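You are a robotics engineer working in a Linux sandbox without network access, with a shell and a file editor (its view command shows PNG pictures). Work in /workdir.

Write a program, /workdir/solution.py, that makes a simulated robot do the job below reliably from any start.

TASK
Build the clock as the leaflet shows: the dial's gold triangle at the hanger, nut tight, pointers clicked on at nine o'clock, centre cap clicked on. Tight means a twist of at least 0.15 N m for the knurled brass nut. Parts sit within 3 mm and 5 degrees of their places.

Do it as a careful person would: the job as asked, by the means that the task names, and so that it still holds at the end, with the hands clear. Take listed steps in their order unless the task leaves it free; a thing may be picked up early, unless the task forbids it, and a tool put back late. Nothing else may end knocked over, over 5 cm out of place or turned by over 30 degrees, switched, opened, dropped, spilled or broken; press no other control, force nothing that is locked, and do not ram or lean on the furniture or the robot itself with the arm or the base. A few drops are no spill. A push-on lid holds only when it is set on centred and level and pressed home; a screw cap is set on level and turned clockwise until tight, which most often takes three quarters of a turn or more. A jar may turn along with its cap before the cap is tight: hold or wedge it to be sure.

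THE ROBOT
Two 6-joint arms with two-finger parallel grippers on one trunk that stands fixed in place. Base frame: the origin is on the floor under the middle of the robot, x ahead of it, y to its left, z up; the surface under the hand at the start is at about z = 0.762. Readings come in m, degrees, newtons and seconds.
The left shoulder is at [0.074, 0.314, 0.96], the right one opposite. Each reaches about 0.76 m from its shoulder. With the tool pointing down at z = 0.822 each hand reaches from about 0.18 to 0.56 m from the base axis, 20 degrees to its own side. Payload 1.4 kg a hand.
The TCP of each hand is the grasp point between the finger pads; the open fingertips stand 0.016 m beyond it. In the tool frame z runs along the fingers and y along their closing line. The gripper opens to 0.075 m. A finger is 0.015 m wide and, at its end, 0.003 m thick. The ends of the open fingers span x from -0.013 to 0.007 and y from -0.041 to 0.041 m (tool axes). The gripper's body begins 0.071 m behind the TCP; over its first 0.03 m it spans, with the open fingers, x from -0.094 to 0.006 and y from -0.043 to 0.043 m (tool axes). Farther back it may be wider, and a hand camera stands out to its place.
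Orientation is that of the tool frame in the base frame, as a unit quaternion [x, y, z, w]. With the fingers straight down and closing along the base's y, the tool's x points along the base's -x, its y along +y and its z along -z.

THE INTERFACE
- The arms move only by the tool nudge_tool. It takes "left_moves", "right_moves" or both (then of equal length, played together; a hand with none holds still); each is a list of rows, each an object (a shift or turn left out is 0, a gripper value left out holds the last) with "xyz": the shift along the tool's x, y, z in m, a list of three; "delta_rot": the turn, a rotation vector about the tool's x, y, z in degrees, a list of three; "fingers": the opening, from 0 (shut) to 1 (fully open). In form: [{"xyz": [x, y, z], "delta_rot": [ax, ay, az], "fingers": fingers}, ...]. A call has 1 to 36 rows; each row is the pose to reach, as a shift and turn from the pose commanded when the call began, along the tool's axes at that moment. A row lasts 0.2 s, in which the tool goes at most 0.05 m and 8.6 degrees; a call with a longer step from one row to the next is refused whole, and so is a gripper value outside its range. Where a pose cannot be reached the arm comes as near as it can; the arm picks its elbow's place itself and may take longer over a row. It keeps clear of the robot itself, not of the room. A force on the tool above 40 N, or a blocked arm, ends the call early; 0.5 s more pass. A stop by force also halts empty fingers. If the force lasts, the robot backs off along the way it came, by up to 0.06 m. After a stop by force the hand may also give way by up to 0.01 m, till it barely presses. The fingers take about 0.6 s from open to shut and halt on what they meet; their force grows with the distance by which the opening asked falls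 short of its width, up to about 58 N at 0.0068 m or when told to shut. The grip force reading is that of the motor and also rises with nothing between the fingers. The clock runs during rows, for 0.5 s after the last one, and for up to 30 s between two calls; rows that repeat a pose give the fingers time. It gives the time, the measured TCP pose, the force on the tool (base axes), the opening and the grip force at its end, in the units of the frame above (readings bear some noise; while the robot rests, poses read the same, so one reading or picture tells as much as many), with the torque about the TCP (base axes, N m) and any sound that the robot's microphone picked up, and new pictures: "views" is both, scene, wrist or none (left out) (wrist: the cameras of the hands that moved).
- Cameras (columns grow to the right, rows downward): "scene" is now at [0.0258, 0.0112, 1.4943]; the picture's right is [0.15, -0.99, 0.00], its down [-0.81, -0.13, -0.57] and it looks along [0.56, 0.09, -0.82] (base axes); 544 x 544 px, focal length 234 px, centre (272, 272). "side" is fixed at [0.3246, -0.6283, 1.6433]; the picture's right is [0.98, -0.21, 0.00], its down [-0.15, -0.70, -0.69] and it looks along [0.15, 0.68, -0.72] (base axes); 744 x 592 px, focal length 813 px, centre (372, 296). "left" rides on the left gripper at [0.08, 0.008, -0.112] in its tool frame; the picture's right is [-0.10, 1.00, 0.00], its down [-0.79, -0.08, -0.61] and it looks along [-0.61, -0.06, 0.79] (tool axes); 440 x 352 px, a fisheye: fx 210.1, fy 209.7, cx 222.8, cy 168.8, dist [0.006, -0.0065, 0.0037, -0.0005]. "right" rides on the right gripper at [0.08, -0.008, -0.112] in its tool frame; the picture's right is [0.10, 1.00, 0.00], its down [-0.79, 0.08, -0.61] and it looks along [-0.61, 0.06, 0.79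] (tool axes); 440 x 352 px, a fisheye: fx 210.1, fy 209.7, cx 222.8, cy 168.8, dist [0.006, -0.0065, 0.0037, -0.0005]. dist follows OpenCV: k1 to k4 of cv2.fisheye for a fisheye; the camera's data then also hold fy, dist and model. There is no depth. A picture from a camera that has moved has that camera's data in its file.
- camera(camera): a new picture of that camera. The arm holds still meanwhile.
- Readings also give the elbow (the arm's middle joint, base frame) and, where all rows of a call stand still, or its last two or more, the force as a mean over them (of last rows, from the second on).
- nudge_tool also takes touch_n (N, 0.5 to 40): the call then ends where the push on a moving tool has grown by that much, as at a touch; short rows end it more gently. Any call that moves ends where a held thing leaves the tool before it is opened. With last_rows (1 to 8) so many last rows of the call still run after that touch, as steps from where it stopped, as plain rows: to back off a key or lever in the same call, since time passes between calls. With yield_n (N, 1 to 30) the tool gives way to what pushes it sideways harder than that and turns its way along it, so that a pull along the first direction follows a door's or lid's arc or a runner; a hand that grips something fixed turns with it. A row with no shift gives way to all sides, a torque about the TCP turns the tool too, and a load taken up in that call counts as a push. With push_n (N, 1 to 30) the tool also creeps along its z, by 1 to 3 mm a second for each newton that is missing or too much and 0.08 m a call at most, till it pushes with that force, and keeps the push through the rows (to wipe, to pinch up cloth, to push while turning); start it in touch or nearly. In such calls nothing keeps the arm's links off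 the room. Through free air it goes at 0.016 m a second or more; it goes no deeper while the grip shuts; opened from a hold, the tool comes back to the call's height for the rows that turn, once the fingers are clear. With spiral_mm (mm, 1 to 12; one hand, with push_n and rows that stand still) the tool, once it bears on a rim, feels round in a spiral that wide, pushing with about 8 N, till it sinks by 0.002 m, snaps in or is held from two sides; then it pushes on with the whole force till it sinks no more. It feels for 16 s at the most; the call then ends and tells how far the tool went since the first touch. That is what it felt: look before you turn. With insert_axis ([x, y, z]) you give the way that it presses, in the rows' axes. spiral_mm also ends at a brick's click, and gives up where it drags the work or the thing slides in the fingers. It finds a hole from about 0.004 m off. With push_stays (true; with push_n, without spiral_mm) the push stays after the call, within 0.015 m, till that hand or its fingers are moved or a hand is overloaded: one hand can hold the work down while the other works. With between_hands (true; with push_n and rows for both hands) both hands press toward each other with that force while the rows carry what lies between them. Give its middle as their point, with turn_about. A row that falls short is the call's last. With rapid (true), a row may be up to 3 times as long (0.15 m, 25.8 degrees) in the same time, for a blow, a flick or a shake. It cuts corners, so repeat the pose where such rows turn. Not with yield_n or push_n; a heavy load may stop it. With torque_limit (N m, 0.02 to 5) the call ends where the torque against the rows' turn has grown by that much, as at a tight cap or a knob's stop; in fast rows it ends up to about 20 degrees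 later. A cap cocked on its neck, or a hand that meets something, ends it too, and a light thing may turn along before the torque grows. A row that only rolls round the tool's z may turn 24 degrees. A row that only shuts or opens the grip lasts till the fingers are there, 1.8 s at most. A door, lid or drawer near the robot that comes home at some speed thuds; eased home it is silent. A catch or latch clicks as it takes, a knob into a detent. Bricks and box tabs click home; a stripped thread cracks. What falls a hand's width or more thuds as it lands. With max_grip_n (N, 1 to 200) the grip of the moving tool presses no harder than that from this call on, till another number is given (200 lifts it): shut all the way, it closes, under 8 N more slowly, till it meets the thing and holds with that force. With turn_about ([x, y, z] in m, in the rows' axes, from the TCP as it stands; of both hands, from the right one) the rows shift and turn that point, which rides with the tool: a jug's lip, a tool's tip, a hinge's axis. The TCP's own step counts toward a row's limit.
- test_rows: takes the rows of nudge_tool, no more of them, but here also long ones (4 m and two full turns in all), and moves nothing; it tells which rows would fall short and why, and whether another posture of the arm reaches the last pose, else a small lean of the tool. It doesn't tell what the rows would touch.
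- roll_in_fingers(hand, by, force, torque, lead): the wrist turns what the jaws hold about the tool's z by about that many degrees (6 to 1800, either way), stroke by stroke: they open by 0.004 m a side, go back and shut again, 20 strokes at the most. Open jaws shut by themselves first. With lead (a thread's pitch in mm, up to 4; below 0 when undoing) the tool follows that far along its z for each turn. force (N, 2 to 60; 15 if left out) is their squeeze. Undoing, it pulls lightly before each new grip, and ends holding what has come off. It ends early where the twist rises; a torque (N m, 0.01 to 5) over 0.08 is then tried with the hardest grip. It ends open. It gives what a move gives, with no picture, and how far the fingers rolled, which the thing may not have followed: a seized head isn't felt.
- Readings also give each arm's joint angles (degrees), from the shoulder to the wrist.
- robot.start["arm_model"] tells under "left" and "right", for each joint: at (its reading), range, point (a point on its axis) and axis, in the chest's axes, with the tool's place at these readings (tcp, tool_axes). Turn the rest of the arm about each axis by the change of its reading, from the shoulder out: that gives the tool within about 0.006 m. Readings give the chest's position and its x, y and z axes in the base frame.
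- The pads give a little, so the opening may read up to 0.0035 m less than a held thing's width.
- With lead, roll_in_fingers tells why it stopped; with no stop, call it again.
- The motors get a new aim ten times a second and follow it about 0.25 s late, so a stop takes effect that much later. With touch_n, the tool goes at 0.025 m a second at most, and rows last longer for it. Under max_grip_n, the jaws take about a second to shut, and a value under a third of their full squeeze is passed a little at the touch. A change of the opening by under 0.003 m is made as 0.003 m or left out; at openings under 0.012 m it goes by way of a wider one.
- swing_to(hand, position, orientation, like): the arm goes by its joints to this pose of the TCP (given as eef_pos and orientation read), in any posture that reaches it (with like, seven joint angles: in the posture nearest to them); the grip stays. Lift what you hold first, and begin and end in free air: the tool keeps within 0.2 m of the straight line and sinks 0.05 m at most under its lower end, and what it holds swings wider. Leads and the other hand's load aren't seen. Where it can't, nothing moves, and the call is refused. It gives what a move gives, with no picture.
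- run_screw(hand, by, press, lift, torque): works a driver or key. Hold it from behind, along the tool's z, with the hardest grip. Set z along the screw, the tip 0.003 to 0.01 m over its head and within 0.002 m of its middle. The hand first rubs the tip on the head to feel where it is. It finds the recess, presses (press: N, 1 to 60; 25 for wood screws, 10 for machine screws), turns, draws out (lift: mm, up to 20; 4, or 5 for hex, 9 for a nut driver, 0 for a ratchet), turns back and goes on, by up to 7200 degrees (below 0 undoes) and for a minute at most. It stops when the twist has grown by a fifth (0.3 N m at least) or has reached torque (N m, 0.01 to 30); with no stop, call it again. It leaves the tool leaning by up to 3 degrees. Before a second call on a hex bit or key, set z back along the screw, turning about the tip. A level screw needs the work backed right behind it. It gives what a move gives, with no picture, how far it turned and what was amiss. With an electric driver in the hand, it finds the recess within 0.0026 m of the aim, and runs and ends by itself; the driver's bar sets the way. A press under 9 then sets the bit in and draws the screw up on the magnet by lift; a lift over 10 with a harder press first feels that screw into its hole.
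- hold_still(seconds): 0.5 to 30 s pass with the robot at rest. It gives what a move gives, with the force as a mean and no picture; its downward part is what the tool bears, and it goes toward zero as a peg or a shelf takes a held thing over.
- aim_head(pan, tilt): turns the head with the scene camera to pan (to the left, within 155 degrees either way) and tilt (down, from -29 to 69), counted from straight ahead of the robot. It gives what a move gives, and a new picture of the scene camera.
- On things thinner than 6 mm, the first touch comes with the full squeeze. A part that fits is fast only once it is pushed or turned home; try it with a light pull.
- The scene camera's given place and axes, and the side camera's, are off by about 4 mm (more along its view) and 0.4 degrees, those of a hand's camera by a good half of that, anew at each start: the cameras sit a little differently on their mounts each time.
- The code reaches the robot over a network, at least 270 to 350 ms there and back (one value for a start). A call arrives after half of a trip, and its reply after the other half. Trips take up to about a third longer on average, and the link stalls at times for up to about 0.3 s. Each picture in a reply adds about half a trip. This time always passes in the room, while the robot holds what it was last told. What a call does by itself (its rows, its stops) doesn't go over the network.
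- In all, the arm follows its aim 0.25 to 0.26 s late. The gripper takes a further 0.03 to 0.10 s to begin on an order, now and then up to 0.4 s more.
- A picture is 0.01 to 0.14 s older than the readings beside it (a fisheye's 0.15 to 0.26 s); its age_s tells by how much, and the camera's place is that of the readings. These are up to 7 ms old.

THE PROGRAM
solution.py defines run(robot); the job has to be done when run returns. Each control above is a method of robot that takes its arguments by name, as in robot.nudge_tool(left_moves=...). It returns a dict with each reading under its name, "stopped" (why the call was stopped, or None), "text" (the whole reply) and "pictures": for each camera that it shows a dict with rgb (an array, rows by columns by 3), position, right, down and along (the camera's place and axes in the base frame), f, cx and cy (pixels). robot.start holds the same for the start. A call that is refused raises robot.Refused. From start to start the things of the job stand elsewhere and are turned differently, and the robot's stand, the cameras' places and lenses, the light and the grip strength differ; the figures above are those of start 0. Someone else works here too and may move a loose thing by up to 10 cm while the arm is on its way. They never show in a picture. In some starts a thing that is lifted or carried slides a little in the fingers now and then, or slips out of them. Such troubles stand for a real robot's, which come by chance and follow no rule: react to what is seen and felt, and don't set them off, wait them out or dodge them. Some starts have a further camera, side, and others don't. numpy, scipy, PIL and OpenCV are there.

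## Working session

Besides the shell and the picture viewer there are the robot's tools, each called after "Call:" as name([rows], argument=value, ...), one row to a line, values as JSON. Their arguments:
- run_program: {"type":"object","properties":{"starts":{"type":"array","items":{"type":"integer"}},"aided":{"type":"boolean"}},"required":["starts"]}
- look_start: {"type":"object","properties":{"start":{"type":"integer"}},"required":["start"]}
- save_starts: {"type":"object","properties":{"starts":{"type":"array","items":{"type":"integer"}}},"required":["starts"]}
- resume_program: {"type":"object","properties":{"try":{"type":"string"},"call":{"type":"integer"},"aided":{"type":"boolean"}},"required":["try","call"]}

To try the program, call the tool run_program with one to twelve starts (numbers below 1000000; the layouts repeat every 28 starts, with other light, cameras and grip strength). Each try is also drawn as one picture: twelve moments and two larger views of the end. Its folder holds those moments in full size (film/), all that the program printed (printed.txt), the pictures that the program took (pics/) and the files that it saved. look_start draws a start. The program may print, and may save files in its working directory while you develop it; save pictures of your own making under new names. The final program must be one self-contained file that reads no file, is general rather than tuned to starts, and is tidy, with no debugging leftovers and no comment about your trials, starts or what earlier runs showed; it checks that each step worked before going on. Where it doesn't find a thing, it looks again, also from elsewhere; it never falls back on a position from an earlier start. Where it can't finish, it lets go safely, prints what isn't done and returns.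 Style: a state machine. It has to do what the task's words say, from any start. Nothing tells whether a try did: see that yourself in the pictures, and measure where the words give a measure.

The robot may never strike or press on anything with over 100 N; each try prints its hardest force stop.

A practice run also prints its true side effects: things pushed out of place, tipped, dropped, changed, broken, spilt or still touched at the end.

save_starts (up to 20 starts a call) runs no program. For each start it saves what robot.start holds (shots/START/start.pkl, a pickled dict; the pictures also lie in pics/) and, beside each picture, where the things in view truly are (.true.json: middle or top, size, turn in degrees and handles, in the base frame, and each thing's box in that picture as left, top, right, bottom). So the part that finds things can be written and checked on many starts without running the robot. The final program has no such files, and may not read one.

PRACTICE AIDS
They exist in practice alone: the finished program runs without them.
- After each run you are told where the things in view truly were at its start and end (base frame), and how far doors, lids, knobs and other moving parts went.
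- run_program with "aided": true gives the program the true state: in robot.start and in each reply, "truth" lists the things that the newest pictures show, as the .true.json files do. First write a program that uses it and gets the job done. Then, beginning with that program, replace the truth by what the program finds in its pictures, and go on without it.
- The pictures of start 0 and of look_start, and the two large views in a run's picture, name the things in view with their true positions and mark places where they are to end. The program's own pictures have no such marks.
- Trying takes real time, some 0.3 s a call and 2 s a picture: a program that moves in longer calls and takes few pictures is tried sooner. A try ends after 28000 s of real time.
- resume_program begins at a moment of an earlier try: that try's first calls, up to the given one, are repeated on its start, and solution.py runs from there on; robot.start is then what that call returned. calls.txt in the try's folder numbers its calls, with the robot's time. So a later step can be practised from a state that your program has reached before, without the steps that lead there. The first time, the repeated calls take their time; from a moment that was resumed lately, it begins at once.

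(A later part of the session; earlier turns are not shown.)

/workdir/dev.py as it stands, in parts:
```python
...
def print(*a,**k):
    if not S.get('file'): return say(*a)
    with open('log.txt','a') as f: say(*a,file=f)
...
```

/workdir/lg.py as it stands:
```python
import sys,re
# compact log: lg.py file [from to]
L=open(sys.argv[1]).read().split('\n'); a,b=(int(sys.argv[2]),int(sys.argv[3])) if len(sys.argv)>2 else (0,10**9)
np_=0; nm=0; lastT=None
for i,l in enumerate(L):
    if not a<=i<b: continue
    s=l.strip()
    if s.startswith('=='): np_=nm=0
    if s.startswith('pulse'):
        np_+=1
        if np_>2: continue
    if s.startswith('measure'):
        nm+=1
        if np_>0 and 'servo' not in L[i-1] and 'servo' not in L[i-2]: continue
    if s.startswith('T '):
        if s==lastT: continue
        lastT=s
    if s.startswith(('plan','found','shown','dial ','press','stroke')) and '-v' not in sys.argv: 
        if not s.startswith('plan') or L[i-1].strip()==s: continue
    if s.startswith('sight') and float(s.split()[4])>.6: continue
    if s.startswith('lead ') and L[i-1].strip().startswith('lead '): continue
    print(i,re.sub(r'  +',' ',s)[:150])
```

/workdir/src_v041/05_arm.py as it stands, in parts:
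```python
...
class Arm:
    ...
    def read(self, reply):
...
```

```bash
cd /workdir && cat crop.py; ls runs/041_start1/pics | head -8; python3 crop.py 041_start1 3 1.2 - 146 151 157 175 191 213; sed -n 128,143p runs/041_start1/log.txt | cut -c1-160
```

```text
"""crop.py run cols scale x0,y0,x1,y1 calls... -> v/m.png"""
import sys,off,cv2,numpy as np
run,cols,s,box=sys.argv[1],int(sys.argv[2]),float(sys.argv[3]),sys.argv[4]; ims=[]
for c in sys.argv[5:]:
    r=run
    if ':' in c: r,c=c.split(':'); r=run.split('_')[0]+'_start'+r
    im=off.raw(r,int(c))['rgb']
    if box!='-': x0,y0,x1,y1=map(int,box.split(',')); im=im[y0:y1,x0:x1]
    im=cv2.resize(im[::-1,::-1],None,fx=s,fy=s,interpolation=cv2.INTER_CUBIC); cv2.putText(im,c,(3,14),0,.5,(255,255,0),1); ims.append(im)
while len(ims)%cols: ims.append(ims[0]*0)
cv2.imwrite('v/m.png',np.vstack([np.hstack(ims[i:i+cols]) for i in range(0,len(ims),cols)])[:,:,::-1])
000_left.json
000_left.png
000_right.json
000_right.png
000_scene.json
000_scene.png
000_side.json
000_side.png
      lead 0.78 [ 516.7 -163.6  743.1] | m32 s1.00 hd42 sl1 | m3 s0.56 hd37 sl94 | m11 s0.69 hd41 sl83 | m30 s1.00 hd41 sl173
      T hour pointer [ 529. -156.  742.] yaw -138.0 tilt 173 [0.736, 0.749]
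   sight 148 r clock 0.87 n182 jump [-1.6 -0.8 -1.   0.3 -0.3 -0.1]
   leads 151 6
      lead 0.57 [479.  143.8 745.9] | m3 s0.42 hd-16 sl1 | m-3 s0.41 hd-17 sl91 | m-4 s0.36 hd-6 sl89 | m10 s0.86 hd-21 sl175
      lead 0.56 [ 475.9 -342.5  761.4] | m15 s0.80 hd-55 sl7 | m-2 s0.46 hd-51 sl86 | m4 s0.57 hd-46 sl93 | m10 s0.68 hd-62 sl174
      lead 0.54 [464.   12.8 745.7] | m-5 s0.42 hd-111 sl2 | m7 s0.60 hd-99 sl96 | m10 s0.63 hd-93 sl79 | m0 s0.50 hd-101 sl176
      lead 0.52 [ 477.7 -343.3  761. ] | m15 s0.83 hd-56 sl7 | m-1 s0.48 hd-46 sl88 | m0 s0.50 hd-66 sl91 | m4 s0.57 hd-61 sl174
      T hour pointer [ 529. -156.  742.] yaw -138.0 tilt 173 [0.736, 0.749]
   sight 154 r point 1.00 n125 jump [ 6.3  0.5  2.4  0.4 -0.4  0.4]
   leads 157 3
      lead 0.74 [ 517.5 -163.6  742.9] | m39 s0.98 hd41 sl1 | m0 s0.50 hd28 sl82 | m-3 s0.47 hd35 sl98 | m38 s0.95 hd41 sl173
      lead 0.71 [ 516.5 -164.7  744.8] | m38 s1.00 hd41 sl0 | m-7 s0.41 hd32 sl84 | m2 s0.52 hd-149 sl85 | m37 s0.95 hd41 sl173
      lead 0.47 [466.9  -3.6 747.7] | m0 s0.50 hd-90 sl5 | m1 s0.52 hd-96 sl88 | m3 s0.55 hd-86 sl87 | m-2 s0.46 hd-95 sl172
      T hour pointer [ 529. -156.  742.] yaw -138.0 tilt 173 [0.736, 0.749]
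      fuse m-3839 s0.00 [ 499.4 -186.   752.1] hd98 sl39 gap [ -1.3  -3.6  -1.2 -12.4  -6.2 149.5]
```

View /workdir/v/m.png

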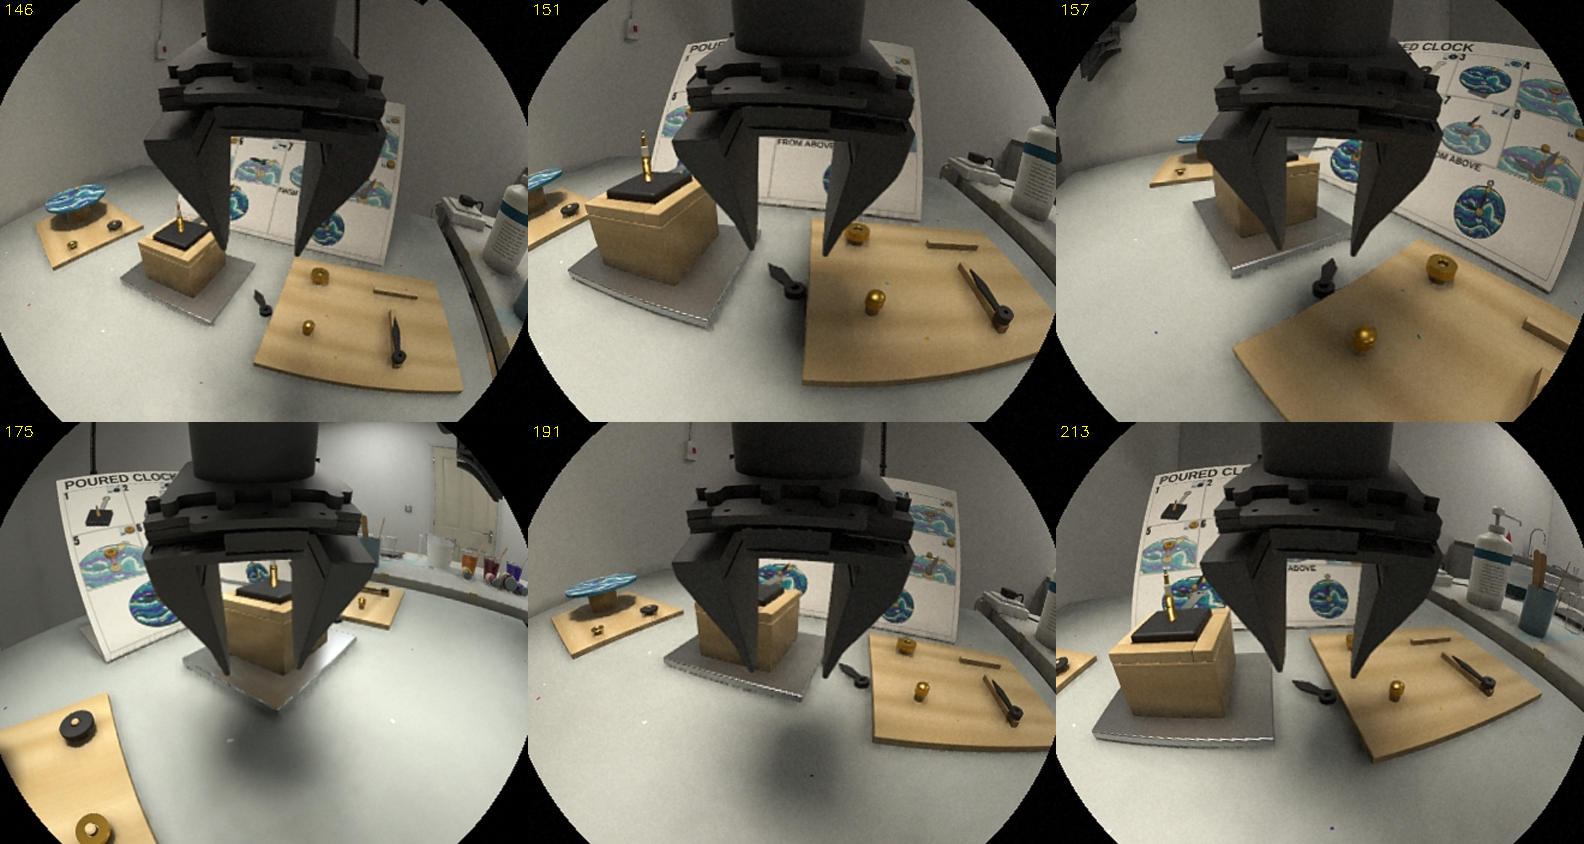

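```bash
cd /workdir && for n in 2 3; do echo "#### $n"; python3 lg.py runs/041_start$n/log.txt | grep -v "^[0-9]* \(sight\|leads\|plan\|pulse\|lead \)" | cut -c1-135 | head -110; done
```

```text
#### 2
0 == survey_minute call 0 pics 0 t 0 real 0
4 == calibrate_minute call 1 pics 1 t 1.3 real 3
5 == fetch_minute call 11 pics 3 t 27.2 real 18
19 servo 4 err [ 0.2 -1.3 -3.7] -> [ 0.5 -0.4 -0.2] J3 115
20 measure 31 minute pointer 1.00 n44 d [-0. 0.1 0.1 0.2 -0. -0.3] at [ -55.8 -292.6 -34.9] hd 0.1 sl 0.8 k 1
21 T nute pointer [ 507. -282. 785.] yaw -91.0 tilt 1 [0.781, 0.79]
22 == INHAND minute pointer call 31 t 58.4
23 DROPPED minute pointer ('B', 0, 0.03, 85, 0.05) roll 85 at [ 549. -217.1 833. ]
24 minute pointer: emulated drop
25 == recover_minute call 37 pics 13 t 75.8 real 68
27 == search_minute call 42 pics 14 t 87.1 real 75
33 T nute pointer [ 597. -240. 752.] yaw -37.0 tilt 0 [0.749, 0.756]
45 fuse m142 s0.98 [ 579.2 -256.7 749.9] hd54 sl1 gap [ 2.9 0.7 -2.2 -0.8 -4.5 1.6]
46 fuse m73 s0.77 [ 578. -254.5 753.4] hd52 sl109 gap [ 1.3 4.6 -2.8 -8.7 -11.7 -0.4]
47 fuse m45 s0.67 [ 581.3 -256.4 751.3] hd52 sl74 gap [ 0.8 5.8 -3.3 -5.6 -7.7 -2.1]
48 fuse m108 s0.88 [ 578.8 -256. 754.7] hd53 sl176 gap [-0.2 1.4 -3.3 3.1 -4.1 0.2]
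49 FOUND minute pointer [ 579.2 -256.7 751.8] hd 54 sl 0 on pointer board astray True
50 == fetch_minute call 56 pics 22 t 118.9 real 113
55 measure 62 minute pointer 0.00 n0 d [ 2.7 8.7 -6.7 -0. 0. -0. ] at [ 46.4 -261.1 -76.1] hd 54.0 sl 0.0
58 measure 65 minute pointer 1.00 n59 d [ 0.5 0.9 0. 0.2 -0.1 -0.4] at [ 44.2 -269. -69.3] hd 53.6 sl 0.2
61 measure 68 minute pointer 1.00 n53 d [-0. 0. 0. 0.1 -0. 0. ] at [ 44.1 -268.9 -69.3] hd 53.6 sl 0.3
88 servo 25 err [-1.5 -0.3 -5.9] -> [-0.9 1.4 -6.1] J3 63
89 minute pointer: the right hand does not settle in its place
90 == recover_minute call 118 pics 54 t 200.2 real 280
92 == search_minute call 125 pics 55 t 216.5 real 298
109 fuse m125 s0.92 [ 579.7 -257.3 749.8] hd54 sl4 gap [ 1.8 -0.6 -1.9 -0.3 -4.4 2.2]
110 fuse m124 s0.93 [ 577.5 -254.6 753.9] hd50 sl102 gap [ 1.1 3. -2.4 -11.8 -13.7 -0.2]
111 fuse m56 s0.68 [ 581.2 -257.6 751.7] hd53 sl84 gap [ 0.4 4.1 -2.5 -2.7 -1.9 -3.5]
112 fuse m98 s0.83 [ 579.2 -256.1 754.6] hd52 sl174 gap [-0.6 0.9 -2.8 4.6 -1. -0.5]
113 FOUND minute pointer [ 579.7 -257.3 751.9] hd 54 sl 0 on pointer board astray True
114 == fetch_minute call 139 pics 63 t 247.9 real 340
119 measure 145 minute pointer 1.00 n62 d [ 0.2 1.1 0.1 0.4 0.6 -0.8] at [ 44.6 -269.3 -69.2] hd 53.5 sl 0.7
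122 measure 148 minute pointer 1.00 n60 d [ 0. 0.2 0. 0.2 -0.1 -0.2] at [ 44.4 -269.2 -69.1] hd 53.3 sl 0.7
125 measure 151 minute pointer 1.00 n55 d [ 0.1 -0.1 0. 0. -0. 0.2] at [ 44.5 -269.3 -69.1] hd 53.6 sl 0.8
152 servo 25 err [-0.9 -1.6 -5.9] -> [-0.4 0.2 -6.2] J3 56
153 minute pointer: the right hand does not settle in its place
154 == recover_minute call 201 pics 95 t 334.6 real 508
156 == search_minute call 208 pics 96 t 351.2 real 519
176 fuse m130 s0.95 [ 579.8 -257.1 750.2] hd54 sl2 gap [ 1.2 -0.5 -2.5 -2.2 -6.5 1.9]
177 fuse m111 s0.90 [ 578.3 -254.7 754. ] hd51 sl106 gap [ 0.1 3.3 -3. -10.1 -13.9 0.6]
178 fuse m51 s0.67 [ 581.2 -257.2 752.3] hd53 sl79 gap [-0.9 3.9 -2.9 -1.7 -3.7 -1.4]
179 fuse m103 s0.87 [ 579.1 -256.4 755.2] hd53 sl174 gap [-2. 0.4 -2.9 4. -1.5 -0.3]
180 FOUND minute pointer [ 579.8 -257.1 751.9] hd 54 sl 0 on pointer board astray True
181 == fetch_minute call 222 pics 104 t 382.2 real 552
186 measure 228 minute pointer 1.00 n63 d [ 0. 0.8 0.2 0.7 1.3 -0.8] at [ 44.3 -269.4 -69.1] hd 53.4 sl 1.5
189 measure 231 minute pointer 1.00 n58 d [ 0.3 0.3 0. 0.1 -0.1 0.1] at [ 44.6 -269.2 -69.1] hd 53.6 sl 1.5
192 measure 234 minute pointer 1.00 n58 d [ 0.1 0.1 0. 0.2 -0.1 -0.2] at [ 44.6 -269. -69. ] hd 53.3 sl 1.5
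219 servo 25 err [-1.7 2. -5.8] -> [-0.5 0.6 -6.2] J3 61
220 minute pointer: the right hand does not settle in its place
221 GAVE UP minute pointer
222 == fetch_cap call 284 pics 136 t 463.9 real 726
243 servo 10 err [ 0.1 1.2 -3. ] -> [ 0.5 0. -0.1] J3 110
244 measure 317 cap 1.00 n21 d [-0. 0.1 0.2 1. -3.8 0.3] at [ -36.6 -187.9 -35.4] hd -0.2 sl 3.7 k 1
245 T s centre cap [ 501. -178. 787.] yaw -91.0 tilt 0 [0.782, 0.792]
246 == INHAND cap call 317 t 507.9
247 DROPPED cap ('B', 0, 0.02, 85, 0.05) roll 85 at [ 547.8 -227.1 820.7]
248 cap: emulated drop
249 == recover_cap call 323 pics 152 t 526.4 real 786
251 == search_cap call 328 pics 153 t 538.1 real 793
256 T s centre cap [ 566. -125. 745.] yaw 34.0 tilt 0 [0.74, 0.75]
267 fuse m28 s0.86 [ 564.9 -120.2 740.4] hd0 sl1 gap [-1.6 -0.5 0.5 0.3 -0.6 1.1]
268 fuse m-7 s0.00 [ 559. -117.5 747. ] hd46 sl92 gap [ -0.4 1.1 1.1 -1.2 -0.1 -33.3]
269 fuse m-91 s0.00 [ 566.5 -124.4 743.4] hd14 sl83 gap [ -6.8 -1.8 1.2 -4.9 -1.3 -74.4]
270 FOUND cap [ 564.9 -120.2 745. ] hd 0 sl 0 on pointer board astray True
271 == fetch_cap call 342 pics 161 t 562.0 real 812
275 measure 348 cap 0.92 n24 d [ 8.1 3.3 -6.4 1.5 0.5 -1.4] at [ 38.3 -130. -84.1] hd -1.0 sl 1.6
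277 measure 351 cap 0.70 n27 d [ 2.8 1.1 0. -0. -0. -1.5] at [ 41.1 -128.9 -84.1] hd -2.5 sl 1.5
279 measure 354 cap 0.69 n26 d [ 1.3 0.4 0. -0. -0. -0.2] at [ 42.4 -128.4 -84.1] hd -2.7 sl 1.5
281 measure 356 cap 0.68 n25 d [-1.3 -1.4 0. 0. -0. 0. ] at [ 41.2 -129.8 -84.1] hd -2.7 sl 1.5
356 servo 25 err [ -4.3 1.1 -13.9] -> [ -5.4 -0.5 -13.7] J3 82
357 cap: the right hand does not settle in its place
358 == recover_cap call 404 pics 193 t 640.5 real 978
360 == search_cap call 411 pics 194 t 657.5 real 992
379 fuse m17 s0.74 [ 564.1 -120.9 740.4] hd-1 sl0 gap [-2.5 0.2 0.6 -0.2 -1.1 1.1]
380 fuse m-86 s0.00 [ 564.7 -112.6 742. ] hd30 sl95 gap [ 3.4 0.8 -1. -6.2 -0.9 -89.8]
381 fuse m4 s0.00 [ 563.8 -124.7 744.6] hd6 sl92 gap [ -5.1 1.7 -0.7 1.1 -0.6 -43.1]
382 FOUND cap [ 564.1 -120.9 745. ] hd -1 sl 0 on pointer board astray True
383 == fetch_cap call 425 pics 202 t 681.8 real 1017
387 measure 431 cap 0.82 n22 d [ 7.6 3.4 -7. 2.1 0.7 -2.2] at [ 37.1 -130.5 -84.8] hd -2.8 sl 2.2
389 measure 434 cap 0.70 n27 d [ 2.4 1. 0. 0. -0. 1.2] at [ 39.5 -129.5 -84.8] hd -1.5 sl 2.2
391 measure 437 cap 0.73 n26 d [ 0.5 0.1 0. -0. -0. -1.5] at [ 40. -129.3 -84.8] hd -3.1 sl 2.2
393 measure 439 cap 0.68 n31 d [ 1.9 1.7 0. -0. -0. -0.5] at [ 41.9 -127.7 -84.8] hd -3.5 sl 2.1
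468 servo 25 err [ -5.4 2.1 -14.8] -> [ -3.9 -0.5 -14. ] J3 73
469 cap: the right hand does not settle in its place
470 == recover_cap call 487 pics 234 t 760.4 real 1196
472 == search_cap call 494 pics 235 t 777.7 real 1216
490 fuse m27 s0.87 [ 565.8 -120.4 740.4] hd-1 sl1 gap [-4. -0.9 1.5 0.5 -3.3 0.7]
491 fuse m-101 s0.00 [ 562.5 -114.1 745.6] hd23 sl91 gap [ 3.4 0.7 -1.5 -4.8 -1.6 -81. ]
492 fuse m22 s0.81 [ 567.2 -123.7 744.5] hd28 sl89 gap [-3.5 -0.3 -0.2 4.7 2.7 1.1]
493 FOUND cap [ 565.8 -120.4 745. ] hd -1 sl 0 on pointer board astray True
494 == fetch_cap call 508 pics 243 t 801.6 real 1236
498 measure 514 cap 0.86 n21 d [ 7.8 3.4 -6.5 2.2 0.8 -0.4] at [ 38.7 -130.1 -84.2] hd -0.9 sl 2.3
500 measure 517 cap 0.61 n23 d [ 1.1 0.6 0. 0. -0. 0.8] at [ 39.8 -129.5 -84.2] hd -0.1 sl 2.3
502 measure 520 cap 0.72 n25 d [ 2.9 1.1 0. -0. -0. 0.8] at [ 42.7 -128.3 -84.2] hd 0.7 sl 2.3
504 measure 522 cap 0.74 n23 d [ 0.9 -0.7 0. 0. -0. -0.5] at [ 43.6 -129.1 -84.2] hd 0.2 sl 2.3
538 T s centre cap [ 566. -125. 745.] yaw 34.0 tilt 0 [0.74, 0.751]
556 T s centre cap [ 566. -125. 745.] yaw 34.0 tilt 0 [0.74, 0.75]
559 T s centre cap [ 566. -125. 745.] yaw 34.0 tilt 0 [0.74, 0.751]
568 T s centre cap [ 566. -125. 745.] yaw 34.0 tilt 0 [0.74, 0.75]
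571 T s centre cap [ 566. -125. 745.] yaw 34.0 tilt 0 [0.74, 0.751]
574 T s centre cap [ 566. -125. 745.] yaw 34.0 tilt 0 [0.74, 0.75]
577 T s centre cap [ 566. -125. 745.] yaw 34.0 tilt 0 [0.74, 0.751]
579 servo 25 err [ -0.4 2.4 -14.2] -> [ -6.4 -0.5 -13.9] J3 79
580 cap: the right hand does not settle in its place
581 GAVE UP cap
582 == give_up_cap call 570 pics 275 t 879.9 real 1425
583 == finish_cap call 574 pics 275 t 889.2 real 1438
584 == report_cap call 575 pics 275 t 894.4 real 1441
585 Not done: the cap is not fitted.
586 END call 575 pics 275 real 1441 cpu 98
#### 3
0 == survey_hour call 0 pics 0 t 0 real 0
4 == calibrate_hour call 1 pics 1 t 1.4 real 3
5 == fetch_hour call 11 pics 3 t 27.6 real 19
21 servo 6 err [-2.7 1.1 -8.1] -> [ 0.7 -0.4 -0.1] J3 81
22 measure 35 hour pointer 1.00 n39 d [-0.1 0.1 0.2 -0.1 -0.6 -0.5] at [ 48.1 -323.4 -42. ] hd 91.2 sl 1.1 k 1
23 T hour pointer [ 588. -243. 778.] yaw -87.0 tilt 2 [0.774, 0.782]
24 == INHAND hour pointer call 35 t 63.6
25 DROPPED hour pointer ('B', 0.04, -0.05, 0, 0.06) roll 0 at [ 572.1 -250.3 805.8]
26 hour pointer: emulated drop
27 == recover_hour call 41 pics 15 t 79.2 real 65
29 == search_hour call 46 pics 16 t 89.5 real 72
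36 T hour pointer [ 595. -248. 757.] yaw -177.0 tilt 170 [0.749, 0.765]
49 fuse m90 s0.88 [ 563.9 -251.4 751.8] hd2 sl18 gap [ 0.6 -1.9 0.9 -5.5 0.5 -1. ]
50 fuse m-39 s0.00 [ 560.7 -250.2 757.6] hd7 sl84 gap [ 0.3 1.4 -0.1 27.4 14.8 8. ]
51 fuse m-68 s0.00 [ 561.4 -256.5 758.5] hd13 sl94 gap [-1.1 0.1 0.3 25.2 17.5 10.1]
52 fuse m110 s0.91 [ 562.5 -251.5 757.9] hd2 sl169 gap [ 0.2 -0.4 1.1 -1. 0.8 0.2]
53 FOUND hour pointer [ 563.1 -251.4 753.7] hd 2 sl 169 on pointer board astray True
54 == fetch_hour call 60 pics 24 t 120.4 real 108
59 measure 66 hour pointer 0.81 n57 d [ 2.1 -2.9 -2.5 1.8 -3.2 3.4] at [ 38.6 -312.5 -63.5] hd 5.6 sl 165.6
62 measure 69 hour pointer 0.75 n52 d [ 0.3 -0.1 0. -0.2 -0.1 -0.4] at [ 38.6 -312.5 -63.4] hd 5.3 sl 165.5
65 measure 72 hour pointer 0.69 n42 d [-1.7 1.4 -0. -0.1 0. -5. ] at [ 36.6 -311.2 -63.5] hd 0.3 sl 165.6
92 servo 25 err [-2.4 -2.1 -6.7] -> [-1.7 -2.6 -7.3] J3 87
93 hour pointer: the right hand does not settle in its place
94 == recover_hour call 122 pics 56 t 207.0 real 272
96 == search_hour call 129 pics 57 t 223.8 real 287
101 T hour pointer [ 595. -249. 757.] yaw -177.0 tilt 170 [0.749, 0.765]
113 fuse m86 s0.88 [ 565.6 -251.6 751.5] hd2 sl18 gap [ 1.1 -1.8 -0.6 -7.1 -0.4 -1.3]
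114 fuse m-94 s0.00 [ 564.8 -248.1 755.4] hd-1 sl84 gap [ 2.7 3.5 -0.9 50. -0.6 8.6]
115 fuse m-79 s0.00 [ 564. -254.6 756.1] hd4 sl87 gap [-0.6 3.3 -0.1 46.4 3.9 7.5]
116 fuse m115 s0.94 [ 564.2 -251.8 757.8] hd2 sl170 gap [ 1.1 -0.1 -1. -1.3 -1. 0.1]
117 FOUND hour pointer [ 564.8 -251.8 754. ] hd 2 sl 170 on pointer board astray True
118 == fetch_hour call 143 pics 65 t 255.1 real 328
123 measure 149 hour pointer 0.81 n68 d [-4. 2.9 5.2 2.2 -0.6 1.4] at [ 33.4 -307.1 -55.6] hd 3.5 sl 168.9
126 measure 152 hour pointer 0.72 n64 d [-0.9 0.8 -0. 0.1 0.2 -1.4] at [ 32.3 -306.2 -55.7] hd 2.1 sl 169.1
129 measure 155 hour pointer 0.76 n51 d [-0.6 0.5 -0. 0. 0.1 1.6] at [ 31.5 -305.7 -55.8] hd 3.7 sl 169.2
142 servo 11 err [-2.2 -0.9 -5.3] -> [0.4 0.3 0.5] J3 85
143 hour pointer: the fingers closed to 0 mm
144 == recover_hour call 179 pics 84 t 310.6 real 382
146 == search_hour call 186 pics 85 t 327.4 real 392
164 fuse m82 s0.85 [ 566.2 -252.1 751.6] hd3 sl17 gap [ 1.9 -1.5 -0.5 -4.8 0.6 -0.8]
165 fuse m-42 s0.00 [ 562.7 -250.3 757.2] hd5 sl79 gap [ 1.1 1.8 -0.3 26.6 13.8 5.6]
166 fuse m-66 s0.00 [ 564.8 -255.9 756.5] hd10 sl94 gap [-0.5 2.3 -0.3 36.6 11.7 7.4]
167 fuse m111 s0.92 [ 564.6 -252. 757.6] hd2 sl169 gap [ 0.5 -0.2 0.4 -0.2 0.6 0.2]
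168 FOUND hour pointer [ 565.2 -252. 754. ] hd 2 sl 169 on pointer board astray True
169 == fetch_hour call 201 pics 93 t 359.4 real 424
174 measure 207 hour pointer 0.85 n65 d [-3.8 2.9 4.9 2.3 -0.6 1.5] at [ 34. -307.4 -55.9] hd 3.5 sl 168.6
177 measure 210 hour pointer 0.72 n65 d [-1.3 0.9 -0. 0. 0.2 -0.7] at [ 32.4 -306.4 -56. ] hd 2.8 sl 168.8
180 measure 213 hour pointer 0.69 n52 d [-0.7 0.6 -0. -0. 0.1 0.8] at [ 31.4 -305.7 -56.1] hd 3.6 sl 168.9
188 servo 6 err [-2.9 0.3 -4.9] -> [-0.2 -0.2 -0.5] J3 88
189 hour pointer: the fingers closed to 0 mm
190 GAVE UP hour pointer
191 == fetch_nut call 227 pics 107 t 402.8 real 466
203 servo 1 err [-1.1 0.7 -5.4] -> [ 0.7 -0.2 0.7] J3 85
204 measure 242 nut 0.97 n37 d [-0. 0.1 0.2 1.2 -3.6 -0.3] at [ 47. -183.7 -36.8] hd 2.4 sl 2.7 k 1
205 T ed brass nut [ 586. -122. 782.] yaw -87.0 tilt 1 [0.778, 0.787]
206 == INHAND nut call 242 t 429.2
207 DROPPED nut ('B', 0, 0.02, 85, 0.05) roll 85 at [ 527.1 -181.1 822.3]
208 nut: emulated drop
209 == recover_nut call 248 pics 114 t 447.0 real 506
210 == INHAND nut call 249 t 448.2
211 DROPPED nut ('C', -0.05, 0.12, 0, 0.1) roll 0 at [477.3 -64.3 838.8]
212 nut: emulated drop
213 == recover_nut call 254 pics 114 t 459.0 real 518
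214 == thread_nut call 255 pics 114 t 460.3 real 519
216 measure 257 nut 1.00 n39 d [-0. 0. -0.4 -0.5 -0.5 0.7] at [ 9.6 -0.8 72.4] hd 21.7 sl 4.3 k 1
217 T ed brass nut [538. 58. 894.] yaw -67.0 tilt 1 [0.89, 0.899]
220 measure 261 nut 1.00 n39 d [-0.1 0.1 0.1 0.3 0.1 0.4] at [ 1.3 -0.4 47.7] hd 22.1 sl 4.7 k 1
221 T ed brass nut [530. 59. 870.] yaw -67.0 tilt 1 [0.865, 0.874]
246 sink aim [0. 0.] end [ 1.2 -0.2 16. ] touches 0
247 T ed brass nut [530. 60. 838.] yaw -67.0 tilt 0 [0.834, 0.842]
248 lowered nut 24 [ 1.1 0.6 16. ] hd 22.3 q [38.4 52.5 59. 30. 89. 0.1] right open 23.2
249 == start_nut_nut call 309 pics 141 t 520.4 real 598
251 nut: done
252 == finish_clock call 313 pics 141 t 528.2 real 607
253 == report_clock call 315 pics 141 t 536.2 real 612
254 The clock is built.
255 END call 315 pics 141 real 612 cpu 76
256 
```

```bash
cd /workdir && cat > lg2.py <<'EOF'
import sys,re
L=open(sys.argv[1]).read().split('\n'); lastT=None; ms=0
for i,l in enumerate(L):
    s=re.sub(r'  +',' ',l.strip())
    if s.startswith('=='):
        ms=0
        if s.startswith(('== recover','== survey','== calib','== finish','== report','== give')): continue
        s=' '.join(s.split()[:4])
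    if s.startswith(('sight','leads','lead ','plan','pulse','found','shown','dial ','press','stroke','HEARD','END','sink')) or 'emulated' in s: continue
    if s.startswith('fuse') and ' s0.00' in s: continue
    if s.startswith('fuse'): s=s.split('gap')[0]
    if s.startswith('measure'):
        ms+=1
        if ms>1 and ' k ' not in s: continue
    if s.startswith('T '):
        k=s.split('[0.')[0]
        if k==lastT: continue
        lastT=s=k
    print(i,s[:125])
EOF
for n in 4 5 6; do echo "#### $n"; python3 lg2.py runs/041_start$n/log.txt; done
```

```text
#### 4
5 == fetch_cap call 11
18 servo 2 err [-1.9 -1.6 -4.2] -> [ 0. -0.3 -0.4] J3 113
19 measure 27 cap 0.64 n22 d [ 0. -0. -0.2 0.7 -1.8 -0.1] at [ -41. -187.8 -38.5] hd -10.5 sl 0.6 k 4
20 T s centre cap [ 490. -130. 784.] yaw -99.0 tilt 1 
21 == INHAND cap call
22 DROPPED cap ('C', -0.06, 0.12, 85, 0.05) roll 85 at [479.3 -58.1 821.7]
26 == search_cap call 38
31 T s centre cap [452. -54. 746.] yaw -110.0 tilt 144 
46 fuse m39 s0.87 [456.9 -52.8 740.8] hd3 sl2 
49 FOUND cap [456.9 -52.8 745. ] hd 3 sl 0 on clock astray True
50 == fetch_cap call 52
55 measure 58 cap 0.67 n27 d [ 8.9 6.4 -6.3 1.8 1.9 -4.6] at [ -69.7 -105.7 -84.4] hd -0.9 sl 2.6
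138 servo 25 err [ 1.5 0.1 -7.2] -> [-1.8 -0.5 -1.6] J3 111
139 cap: the right hand does not settle in its place
142 == search_cap call 121
158 fuse m37 s0.87 [452.8 -56.3 748.1] hd11 sl1 
161 FOUND cap [452.8 -56.3 753.1] hd 11 sl 0 on clock astray True
162 == fetch_cap call 136
168 measure 142 cap 0.77 n26 d [ 7.1 5.3 -7.8 1.5 1.8 -1.9] at [ -74.1 -109.7 -77.6] hd 9.7 sl 2.4
203 servo 19 err [-1.4 -0.1 -5.9] -> [ 0.7 -1.1 -0.4] J3 109
204 cap: the clock does not show in the right camera
207 == search_cap call 194
225 fuse m40 s0.91 [451.6 -56.3 748.1] hd-7 sl5 
228 FOUND cap [451.6 -56.3 753.1] hd -7 sl 0 on clock astray True
229 == fetch_cap call 209
235 measure 215 cap 0.85 n26 d [ 6.5 5.1 -6.4 0.6 0.5 7.1] at [ -75.8 -110. -75.8] hd 0.1 sl 0.8
264 servo 19 err [-5.4 -1.3 0.2] -> [ 0.7 0.1 -0.2] J3 113
266 cap: the fingers closed to 0 mm
267 GAVE UP cap
271 Not done: the cap is not fitted.
273 
#### 5
5 == fetch_spacer call 11
20 servo 4 err [ 1.6 -2. -2.4] -> [-0.3 -0.6 -0.5] J3 85
21 measure 31 spacer 1.00 n46 d [ 0.1 0.4 -0.2 0.6 1.8 -0. ] at [ 20.3 176.6 -41.7] hd -9.8 sl 3.1 k 1
22 T ubber spacer [562. 237. 778.] yaw -98.0 tilt 1 
23 == INHAND spacer call
25 DROPPED spacer ('C', -0.03, 0.12, 0, 0.1) roll 0 at [506.9 173.7 839.5]
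29 == search_spacer call 42
34 T ubber spacer [537. 177. 742.] yaw -82.0 tilt 180 
45 fuse m90 s1.00 [536.4 173.7 740.6] hd-1 sl1 
46 FOUND spacer [536.4 173.7 742. ] hd -1 sl 0 on clock astray True
47 == fetch_spacer call 56
52 measure 62 spacer 1.00 n53 d [-0.2 0. -0. 0.6 -0.4 0.3] at [ 7.8 117.2 -78.4] hd -0.2 sl 0.7
64 servo 2 err [-1. -1.4 -2.6] -> [0.8 0.6 0.1] J3 111
66 T ubber spacer [539. 178. 742.] yaw -82.0 tilt 180 
67 measure 77 spacer 0.90 n49 d [ 0.4 0.4 -0.1 1.1 0.2 0.1] at [ -9.3 128.3 -59.7] hd -10.1 sl 1.8 k 1
68 T ubber spacer [521. 188. 760.] yaw -82.0 tilt 180 
69 == thread_spacer call 77
71 measure 80 spacer 0.94 n48 d [-0.1 -0.2 0. -0.9 0.2 -2. ] at [ 3. -1.8 77.1] hd -1.4 sl 1.7 k 1
72 T ubber spacer [532. 58. 897.] yaw -71.0 tilt 179 
75 measure 84 spacer 0.86 n50 d [-0.7 -1.2 -0. -0.7 0.4 -0.1] at [-0.5 -1.2 52.2] hd -1.3 sl 1.3 k 1
76 T ubber spacer [530. 60. 872.] yaw -71.0 tilt 180 
99 T ubber spacer [531. 61. 840.] yaw -71.0 tilt 178 
101 measure 129 spacer 0.98 n45 d [ 0.5 0.7 0. 0.4 -0.1 -0.6] at [ 1.5 0. 21.2] hd -1.8 sl 3.2 k 1
102 T ubber spacer [531. 61. 841.] yaw -71.0 tilt 178 
115 T ubber spacer [529. 61. 823.] yaw -71.0 tilt 176 
116 lowered spacer 33 [-0.6 0.3 3.1] hd -1.9 q [27.3 36.8 96.4 4. 89.8 -0.7] left open 30.0
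117 == release_spacer call 151
118 == inspect_spacer call 154
120 measure 158 spacer 0.00 n0 d [ 0. -0. 0. -0. -0. 0.] at [ 0. -0. 0.] hd -1.9 sl 0.0 k 4
121 T ubber spacer [529. 61. 820.] yaw -71.0 tilt 180 
122 spacer: done
123 == fetch_minute call 158
136 servo 2 err [ 0.2 0. -4.7] -> [ 0.3 -0.2 -0.4] J3 121
137 measure 176 minute pointer 1.00 n52 d [-0. 0. 0.1 1.2 -0.1 -0.2] at [ -56. -285.4 -36.4] hd 7.1 sl 1.2 k 1
138 T nute pointer [ 496. -221. 784.] yaw -82.0 tilt 1 
139 == INHAND minute pointer
140 DROPPED minute pointer ('B', -0.03, -0.015, 10, 0.08) roll 10 at [ 502.6 -209.4 826.3]
144 == search_minute call 187
149 T nute pointer [ 471. -159. 755.] yaw 12.0 tilt 90 
163 fuse m15 s0.62 [ 498.4 -156.9 751.7] hd-165 sl4 
164 fuse m161 s1.00 [ 495.7 -162.9 757.3] hd-168 sl88 
165 fuse m73 s0.75 [ 494.9 -160.8 757.6] hd-168 sl91 
166 fuse m0 s0.55 [ 499.1 -156.8 756.2] hd-165 sl171 
167 FOUND minute pointer [ 495.1 -159.8 756.9] hd -168 sl 88 on pointer board astray True
168 == fetch_minute call 201
174 measure 207 minute pointer 0.95 n93 d [-7.5 -2.3 6. -0.4 -0. -0.5] at [ -35.9 -222.1 -55.4] hd -168.2 sl 88.8
188 servo 6 err [-2.8 -0.7 -4.1] -> [-0.2 -0.6 -0.5] J3 121
189 minute pointer: the fingers closed to 0 mm
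192 == search_minute call 234
207 fuse m-34 s0.44 [ 495.2 -160.6 755.3] hd-169 sl18 
208 fuse m162 s1.00 [ 495.3 -163. 757.2] hd-169 sl90 
209 fuse m66 s0.73 [ 496.5 -159.8 757.4] hd-168 sl90 
211 FOUND minute pointer [ 494.7 -159.8 757. ] hd -169 sl 90 on pointer board astray True
212 == fetch_minute call 248
218 measure 254 minute pointer 0.87 n86 d [ 1.4 0. 0. -1.1 -0.2 -0.4] at [ -27.3 -220. -61.2] hd -168.9 sl 91.3
227 servo 1 err [-0.9 -0. -4.2] -> [-0.6 -0.2 -0.4] J3 111
228 measure 266 minute pointer 1.00 n82 d [ 0. -0.3 0.7 -1.6 -4.1 -0. ] at [ -25.5 -219. -33. ] hd -169.6 sl 94.5 k 1
229 T nute pointer [ 473. -158. 782.] yaw 14.0 tilt 90 
230 == thread_minute call 266
231 == lay_out_minute call 266
233 == search_minute call 278
237 T nute pointer [ 455. -179. 752.] yaw 107.0 tilt 0 
247 fuse m153 s1.00 [ 476.5 -178. 749.7] hd-164 sl2 
250 fuse m136 s0.95 [ 477.2 -177.7 754.6] hd-164 sl178 
251 FOUND minute pointer [ 476.5 -178. 752.3] hd -164 sl 0 on pointer board astray True
252 == fetch_minute call 292
258 measure 298 minute pointer 0.99 n99 d [ 0.3 0.1 0. -0.2 -0. 0.2] at [ -46.8 -235.1 -69.1] hd -163.4 sl 0.2
268 servo 2 err [-1.9 0.2 -2.7] -> [ 0.1 -0.3 0.1] J3 112
269 measure 312 minute pointer 0.82 n104 d [ 0.1 0.3 0.1 -1.2 -0.6 0.6] at [ -47.4 -234.8 -42. ] hd -162.8 sl 2.0 k 1
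270 T nute pointer [ 453. -178. 779.] yaw 108.0 tilt 0 
271 == INHAND minute pointer
273 DROPPED minute pointer ('B', 0.03, -0.04, 0, 0.12) roll 0 at [ 565.8 -228. 872.1]
277 == search_minute call 323
283 T nute pointer [ 553. -240. 752.] yaw 143.0 tilt 0 
296 fuse m163 s0.99 [ 563.8 -227.1 749.9] hd-128 sl2 
298 fuse m91 s0.80 [ 562.5 -225.6 752.2] hd-128 sl106 
299 fuse m120 s0.86 [ 564.3 -225.8 753.7] hd-127 sl177 
300 FOUND minute pointer [ 563.8 -227.1 751.9] hd -128 sl 0 on pointer board astray True
301 == fetch_minute call 337
306 measure 343 minute pointer 0.00 n0 d [ 4.8 -4.9 -7.6 -0.2 2.1 2.4] at [ 45.4 -288.4 -77.3] hd -125.4 sl 2.1
339 servo 25 err [-1.5 -1.8 -7.5] -> [-0.7 -1.5 -8.1] J3 72
340 minute pointer: the right hand does not settle in its place
343 == search_minute call 406
361 fuse m173 s0.99 [ 566.8 -227.1 749.5] hd-130 sl3 
362 fuse m56 s0.73 [ 565.3 -229.1 752.2] hd-132 sl74 
364 fuse m107 s0.85 [ 564.8 -226.5 755. ] hd-128 sl174 
365 FOUND minute pointer [ 566.8 -227.1 752.5] hd -130 sl 0 on pointer board astray True
366 == fetch_minute call 420
371 measure 426 minute pointer 0.47 n53 d [-2.1 2. -2. -0.6 2.5 4.1] at [ 41.6 -281.1 -71.1] hd -125.0 sl 2.6
404 servo 25 err [-1.2 2.1 -5.7] -> [-0.7 -1.9 -5.4] J3 69
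405 minute pointer: the right hand does not settle in its place
408 == search_minute call 489
428 fuse m159 s0.99 [ 565.3 -225.8 752.4] hd-129 sl2 
430 fuse m121 s0.90 [ 564.1 -224.3 755. ] hd-129 sl106 
431 fuse m123 s0.88 [ 564.7 -225.2 756.9] hd-128 sl177 
432 FOUND minute pointer [ 565.3 -225.8 753.3] hd -129 sl 0 on pointer board astray True
433 == fetch_minute call 503
438 measure 509 minute pointer 0.96 n83 d [ 0.7 -0.7 -1.1 -1.2 0.6 -1.2] at [ 47. -280.9 -69.2] hd -130.1 sl 1.4
452 servo 6 err [ 1.6 -0.5 -4.2] -> [-0.3 -0.5 -0. ] J3 109
453 measure 531 minute pointer 0.99 n91 d [-0.1 1.1 0.9 -0.7 -4.3 4.4] at [ 48. -281.3 -38.5] hd -125.9 sl 5.0 k 1
454 T nute pointer [ 553. -240. 780.] yaw 143.0 tilt 0 
455 == thread_minute call 531
457 measure 534 minute pointer 0.94 n103 d [ 0.2 -0. -0. -0.5 0.6 0.3] at [-6.1 -0.2 73. ] hd -39.1 sl 2.5 k 1
458 T nute pointer [543. 39. 895.] yaw -131.0 tilt 1 
461 measure 538 minute pointer 0.95 n99 d [-0.2 -0. 0. 0.6 -1.1 -0.9] at [ 3.9 3.9 46.5] hd -39.9 sl 5.4 k 1
462 T nute pointer [554. 43. 869.] yaw -131.0 tilt 1 
478 T nute pointer [550. 40. 863.] yaw -131.0 tilt 1 
480 measure 569 minute pointer 0.90 n100 d [-0.5 -0. 0.1 0.5 -0.2 -0.3] at [-1.1 -0.4 43.3] hd -40.0 sl 4.5 k 1
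481 T nute pointer [550. 39. 864.] yaw -131.0 tilt 1 
498 T nute pointer [552. 38. 862.] yaw -130.0 tilt 3 
501 measure 604 minute pointer 0.94 n102 d [ 0. -0. 0.2 2. 0.3 0.5] at [-1.4 -2. 42.9] hd -39.6 sl 6.2 k 1
502 T nute pointer [550. 38. 863.] yaw -130.0 tilt 3 
509 T nute pointer [551. 38. 861.] yaw -130.0 tilt 5 
512 measure 619 minute pointer 0.90 n99 d [ 0.1 -0. 0. 1.4 -0.2 0.1] at [ 0.3 -1.1 46.5] hd -39.2 sl 8.1 k 1
513 T nute pointer [552. 39. 866.] yaw -130.0 tilt 5 
531 T nute pointer [550. 38. 861.] yaw -129.0 tilt 6 
535 measure 658 minute pointer 0.84 n100 d [ 0.4 -0. -0. 1.6 0.1 1. ] at [-2.2 -1.5 44.9] hd -38.3 sl 9.5 k 1
536 T nute pointer [549. 39. 864.] yaw -129.0 tilt 6 
558 T nute pointer [552. 42. 850.] yaw -128.0 tilt 9 
559 lowered minute pointer 80 [ 0.4 2.4 31. ] hd -38.2 q [ 29.8 61.2 42.9 46.8 50.6 -48.5] right open 14.4
560 == align_minute call 698
561 measure 699 minute pointer 0.94 n104 d [-0.2 -0. 0. 2.5 -0. 2.6] at [ 0.1 2.4 31.1] hd -35.3 sl 11.6 k 1
563 == release_minute call 699
564 == inspect_minute call 702
566 measure 706 minute pointer 0.94 n88 d [ 0.1 -0.2 0.4 0.2 -0.5 -1.2] at [ 0.1 -0.2 30.7] hd -36.5 sl 5.7 k 1
567 T nute pointer [552. 43. 850.] yaw -127.0 tilt 6 
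568 == fetch_minute call 706
582 servo 2 err [ 0. 1.1 -3.8] -> [ 0.1 -0.5 0. ] J3 62
584 == align_minute call 723
585 measure 724 minute pointer 1.00 n27 d [ 0.1 0.1 1. 0.8 0.2 -2. ] at [ 0.1 -0.1 31.2] hd -2.1 sl 6.6 k 1
586 T nute pointer [558. 59. 850.] yaw -92.0 tilt 5 
588 measure 726 minute pointer 1.00 n27 d [ 0. 0.1 -0. 0.4 -0. -0.2] at [ 0.1 -0. 31.1] hd -0.5 sl 6.5 k 1
589 T nute pointer [558. 60. 849.] yaw -90.0 tilt 5 
590 == press_minute call 726
596 == release_minute call 730
597 == inspect_minute call 733
599 measure 737 minute pointer 1.00 n52 d [ 0.1 0.1 0.3 -0. 0.1 -0.2] at [ 0.1 0.1 29.5] hd -0.3 sl 0.1 k 1
600 T nute pointer [558. 60. 851.] yaw -91.0 tilt 0 
601 minute pointer: done
604 The clock is built.
606 
#### 6
5 == fetch_spacer call 11
23 servo 7 err [-1.5 -0.7 -5.5] -> [ 0.7 -0. 0.2] J3 78
24 measure 37 spacer 1.00 n46 d [-0. -0.1 0.2 0.5 1.9 0.1] at [ 41.4 174.9 -43.7] hd -8.4 sl 3.4 k 1
25 T ubber spacer [565. 234. 776.] yaw -100.0 tilt 1 
26 == thread_spacer call 37
28 measure 40 spacer 0.98 n46 d [-0. -0.1 -0.1 -0.7 0.1 0.3] at [-4.9 -1.9 76.5] hd -29.0 sl 2.1 k 1
29 T ubber spacer [525. 58. 897.] yaw -119.0 tilt 1 
32 measure 44 spacer 0.98 n47 d [-0.1 -0.1 -0. -0.6 0.1 0.8] at [ 0.3 -2.4 51.5] hd -27.8 sl 1.2 k 1
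33 T ubber spacer [530. 58. 871.] yaw -119.0 tilt 1 
54 T ubber spacer [530. 60. 823.] yaw -119.0 tilt 2 
55 lowered spacer 19 [-0.1 -0.3 3. ] hd -27.6 q [26.6 53.3 60.8 44.6 90. -1.4] left open 31.0
56 == release_spacer call 82
57 == inspect_spacer call 85
59 measure 89 spacer 0.00 n0 d [-0. 0. 0. -0. 0. 0.] at [-0. 0. 0.] hd -27.6 sl 0.0 k 4
60 T ubber spacer [530. 60. 820.] yaw -119.0 tilt 0 
61 spacer: done
62 == fetch_dial_dial call 89
67 == watch_dial call 106
70 == thread_dial_dial call 110
71 measure 112 dial 0.79 n116 d [-2.3 -0.3 -1. 2.9 -2.5 80.5] at [-1.8 1.8 64.3] hd 3.9 sl 4.2 k 15
72 T d clock dial [528. 62. 885.] yaw -86.0 tilt 4 
73 measure 114 dial 0.77 n118 d [ 0.3 -0.8 -0.2 0.1 -0.3 -0.1] at [ 1.4 1. 54.1] hd 3.8 sl 3.4 k 3
74 T d clock dial [530. 61. 875.] yaw -86.0 tilt 4 
75 measure 116 dial 0.78 n117 d [-0.5 -0.9 -0. 0.1 -0.2 -0.3] at [ 1.3 0.8 49.5] hd 3.6 sl 3.6 k 3
76 T d clock dial [530. 61. 871.] yaw -86.0 tilt 4 
98 T d clock dial [529. 60. 828.] yaw -85.0 tilt 8 
99 lowered dial 20 [0.4 0.2 6.6] hd 6.1 q [ 0.7 62.9 97.5 -48.2 17. 75.4] left open 5.4
100 measure 161 dial 0.74 n135 d [-0. 0.4 -0. -0.4 0.2 -0.3] at [0. 0.4 4. ] hd -0.3 sl 0.5 k 3
101 T d clock dial [529. 61. 825.] yaw -84.0 tilt 0 
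102 == turn_dial_dial call 161
103 measure 165 dial 0.84 n142 d [ 3.3 -1.9 1.1 -0.2 -1.4 -0. ] at [ 3.1 -2.2 5.1] hd -0.0 sl 1.4 k 15
107 rub -4.3 from 6.0
110 measure 177 dial 0.83 n143 d [ 2.2 -0.7 1. -0. -0.3 -4.4] at [ 2.1 -0.9 5. ] hd -4.4 sl 0.3 k 15
111 T d clock dial [531. 60. 825.] yaw -89.0 tilt 0 
120 dial: done
121 == fetch_washer call 185
136 servo 4 err [-1.1 1. -4.5] -> [0.1 0. 0.6] J3 111
137 measure 205 washer 0.93 n30 d [-0. -0.2 -0.1 0.9 -1.2 0.1] at [-52.3 189.6 -34.7] hd -11.1 sl 1.3 k 1
138 T brass washer [473. 247. 786.] yaw -99.0 tilt 0 
139 == INHAND washer call
140 DROPPED washer ('C', -0.03, 0.04, 0, 0.05) roll 0 at [508.7 92.4 878.5]
144 == search_washer call 216
148 T brass washer [499. 99. 829.] yaw -116.0 tilt 0 
170 fuse m55 s1.00 [508. 94.3 828.5] hd4 sl5 
171 FOUND washer [508. 94.3 829.5] hd 4 sl 0 on clock astray True
172 == fetch_washer call 236
181 measure 242 washer 0.00 n0 d [ 6.3 -3.8 -7.5 1.8 -1.1 -2.1] at [-24.9 35.7 2.1] hd 0.8 sl 2.1
195 servo 4 err [ 0.5 0.2 -4.6] -> [-0.3 0.1 0.6] J3 84
196 measure 261 washer 0.97 n35 d [-1.4 -3.1 -1.8 1.7 -0. -1.3] at [-32.6 37.6 34.1] hd 7.8 sl 2.2 k 1
197 T brass washer [497. 99. 850.] yaw -117.0 tilt 8 
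198 == thread_washer call 261
201 measure 264 washer 0.94 n35 d [-0.2 -0.3 0. -0.9 -2.6 0.4] at [ 2.3 3.8 69.1] hd 7.3 sl 19.5 k 1
202 T brass washer [531. 64. 889.] yaw -120.0 tilt 17 
207 measure 268 washer 1.00 n34 d [0. 0.1 0.1 0.7 1.4 0.1] at [ 1.2 0.1 48.1] hd 6.3 sl 9.6 k 1
208 T brass washer [530. 60. 869.] yaw -119.0 tilt 9 
230 lowered washer 20 [-1.1 -0.5 13.5] hd 5.9 q [26.5 53.2 57.3 48.8 88.9 -3.9] left open 12.2
231 washer: stopped in row 3 (left hand): the held thing left the tool; the commanded pose is now the measured one
233 == inspect_washer call 313
236 measure 317 washer 1.00 n32 d [ 0.2 0.3 -4.3 0. 0.2 6.8] at [0.2 0.3 9.7] hd 12.7 sl 0.2 k 1
237 T brass washer [530. 60. 829.] yaw -119.0 tilt 0 
238 washer: done
239 == fetch_cap call 317
255 servo 5 err [-1.9 -1.1 -5.3] -> [-0.3 -0.6 -0.7] J3 114
256 measure 342 cap 0.86 n21 d [-0.1 0.2 0.5 1.7 -5.8 0.2] at [ -35.9 -185.1 -37.3] hd -8.0 sl 5.3 k 4
257 T s centre cap [ 491. -123. 785.] yaw -98.0 tilt 1 
258 == INHAND cap call
260 DROPPED cap ('C', 0, 0.095, 0, 0.14) roll 0 at [542.4 -43.1 883. ]
264 == search_cap call 353
272 T s centre cap [534. -32. 745.] yaw -91.0 tilt 0 
289 fuse m5 s0.58 [541.9 -41.1 741.6] hd0 sl0 
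290 fuse m4 s0.67 [539.2 -38.4 745.5] hd29 sl89 
332 cap: it cannot be found
335 == search_cap call 406
359 fuse m3 s0.56 [537.1 -45.2 740.3] hd0 sl1 
360 fuse m9 s0.72 [537.2 -41.5 743.2] hd2 sl89 
362 FOUND cap [537.3 -46.5 746.6] hd 2 sl 89 on clock astray True
363 == fetch_cap call 419
364 cap: neither hand can get at it
367 == search_cap call 426
391 fuse m3 s0.56 [535.5 -45.3 742. ] hd-0 sl1 
392 fuse m-9 s0.50 [531.4 -42.6 745.7] hd50 sl90 
428 cap: it cannot be found
429 GAVE UP cap
433 Not done: the cap is not fitted.
435 
```

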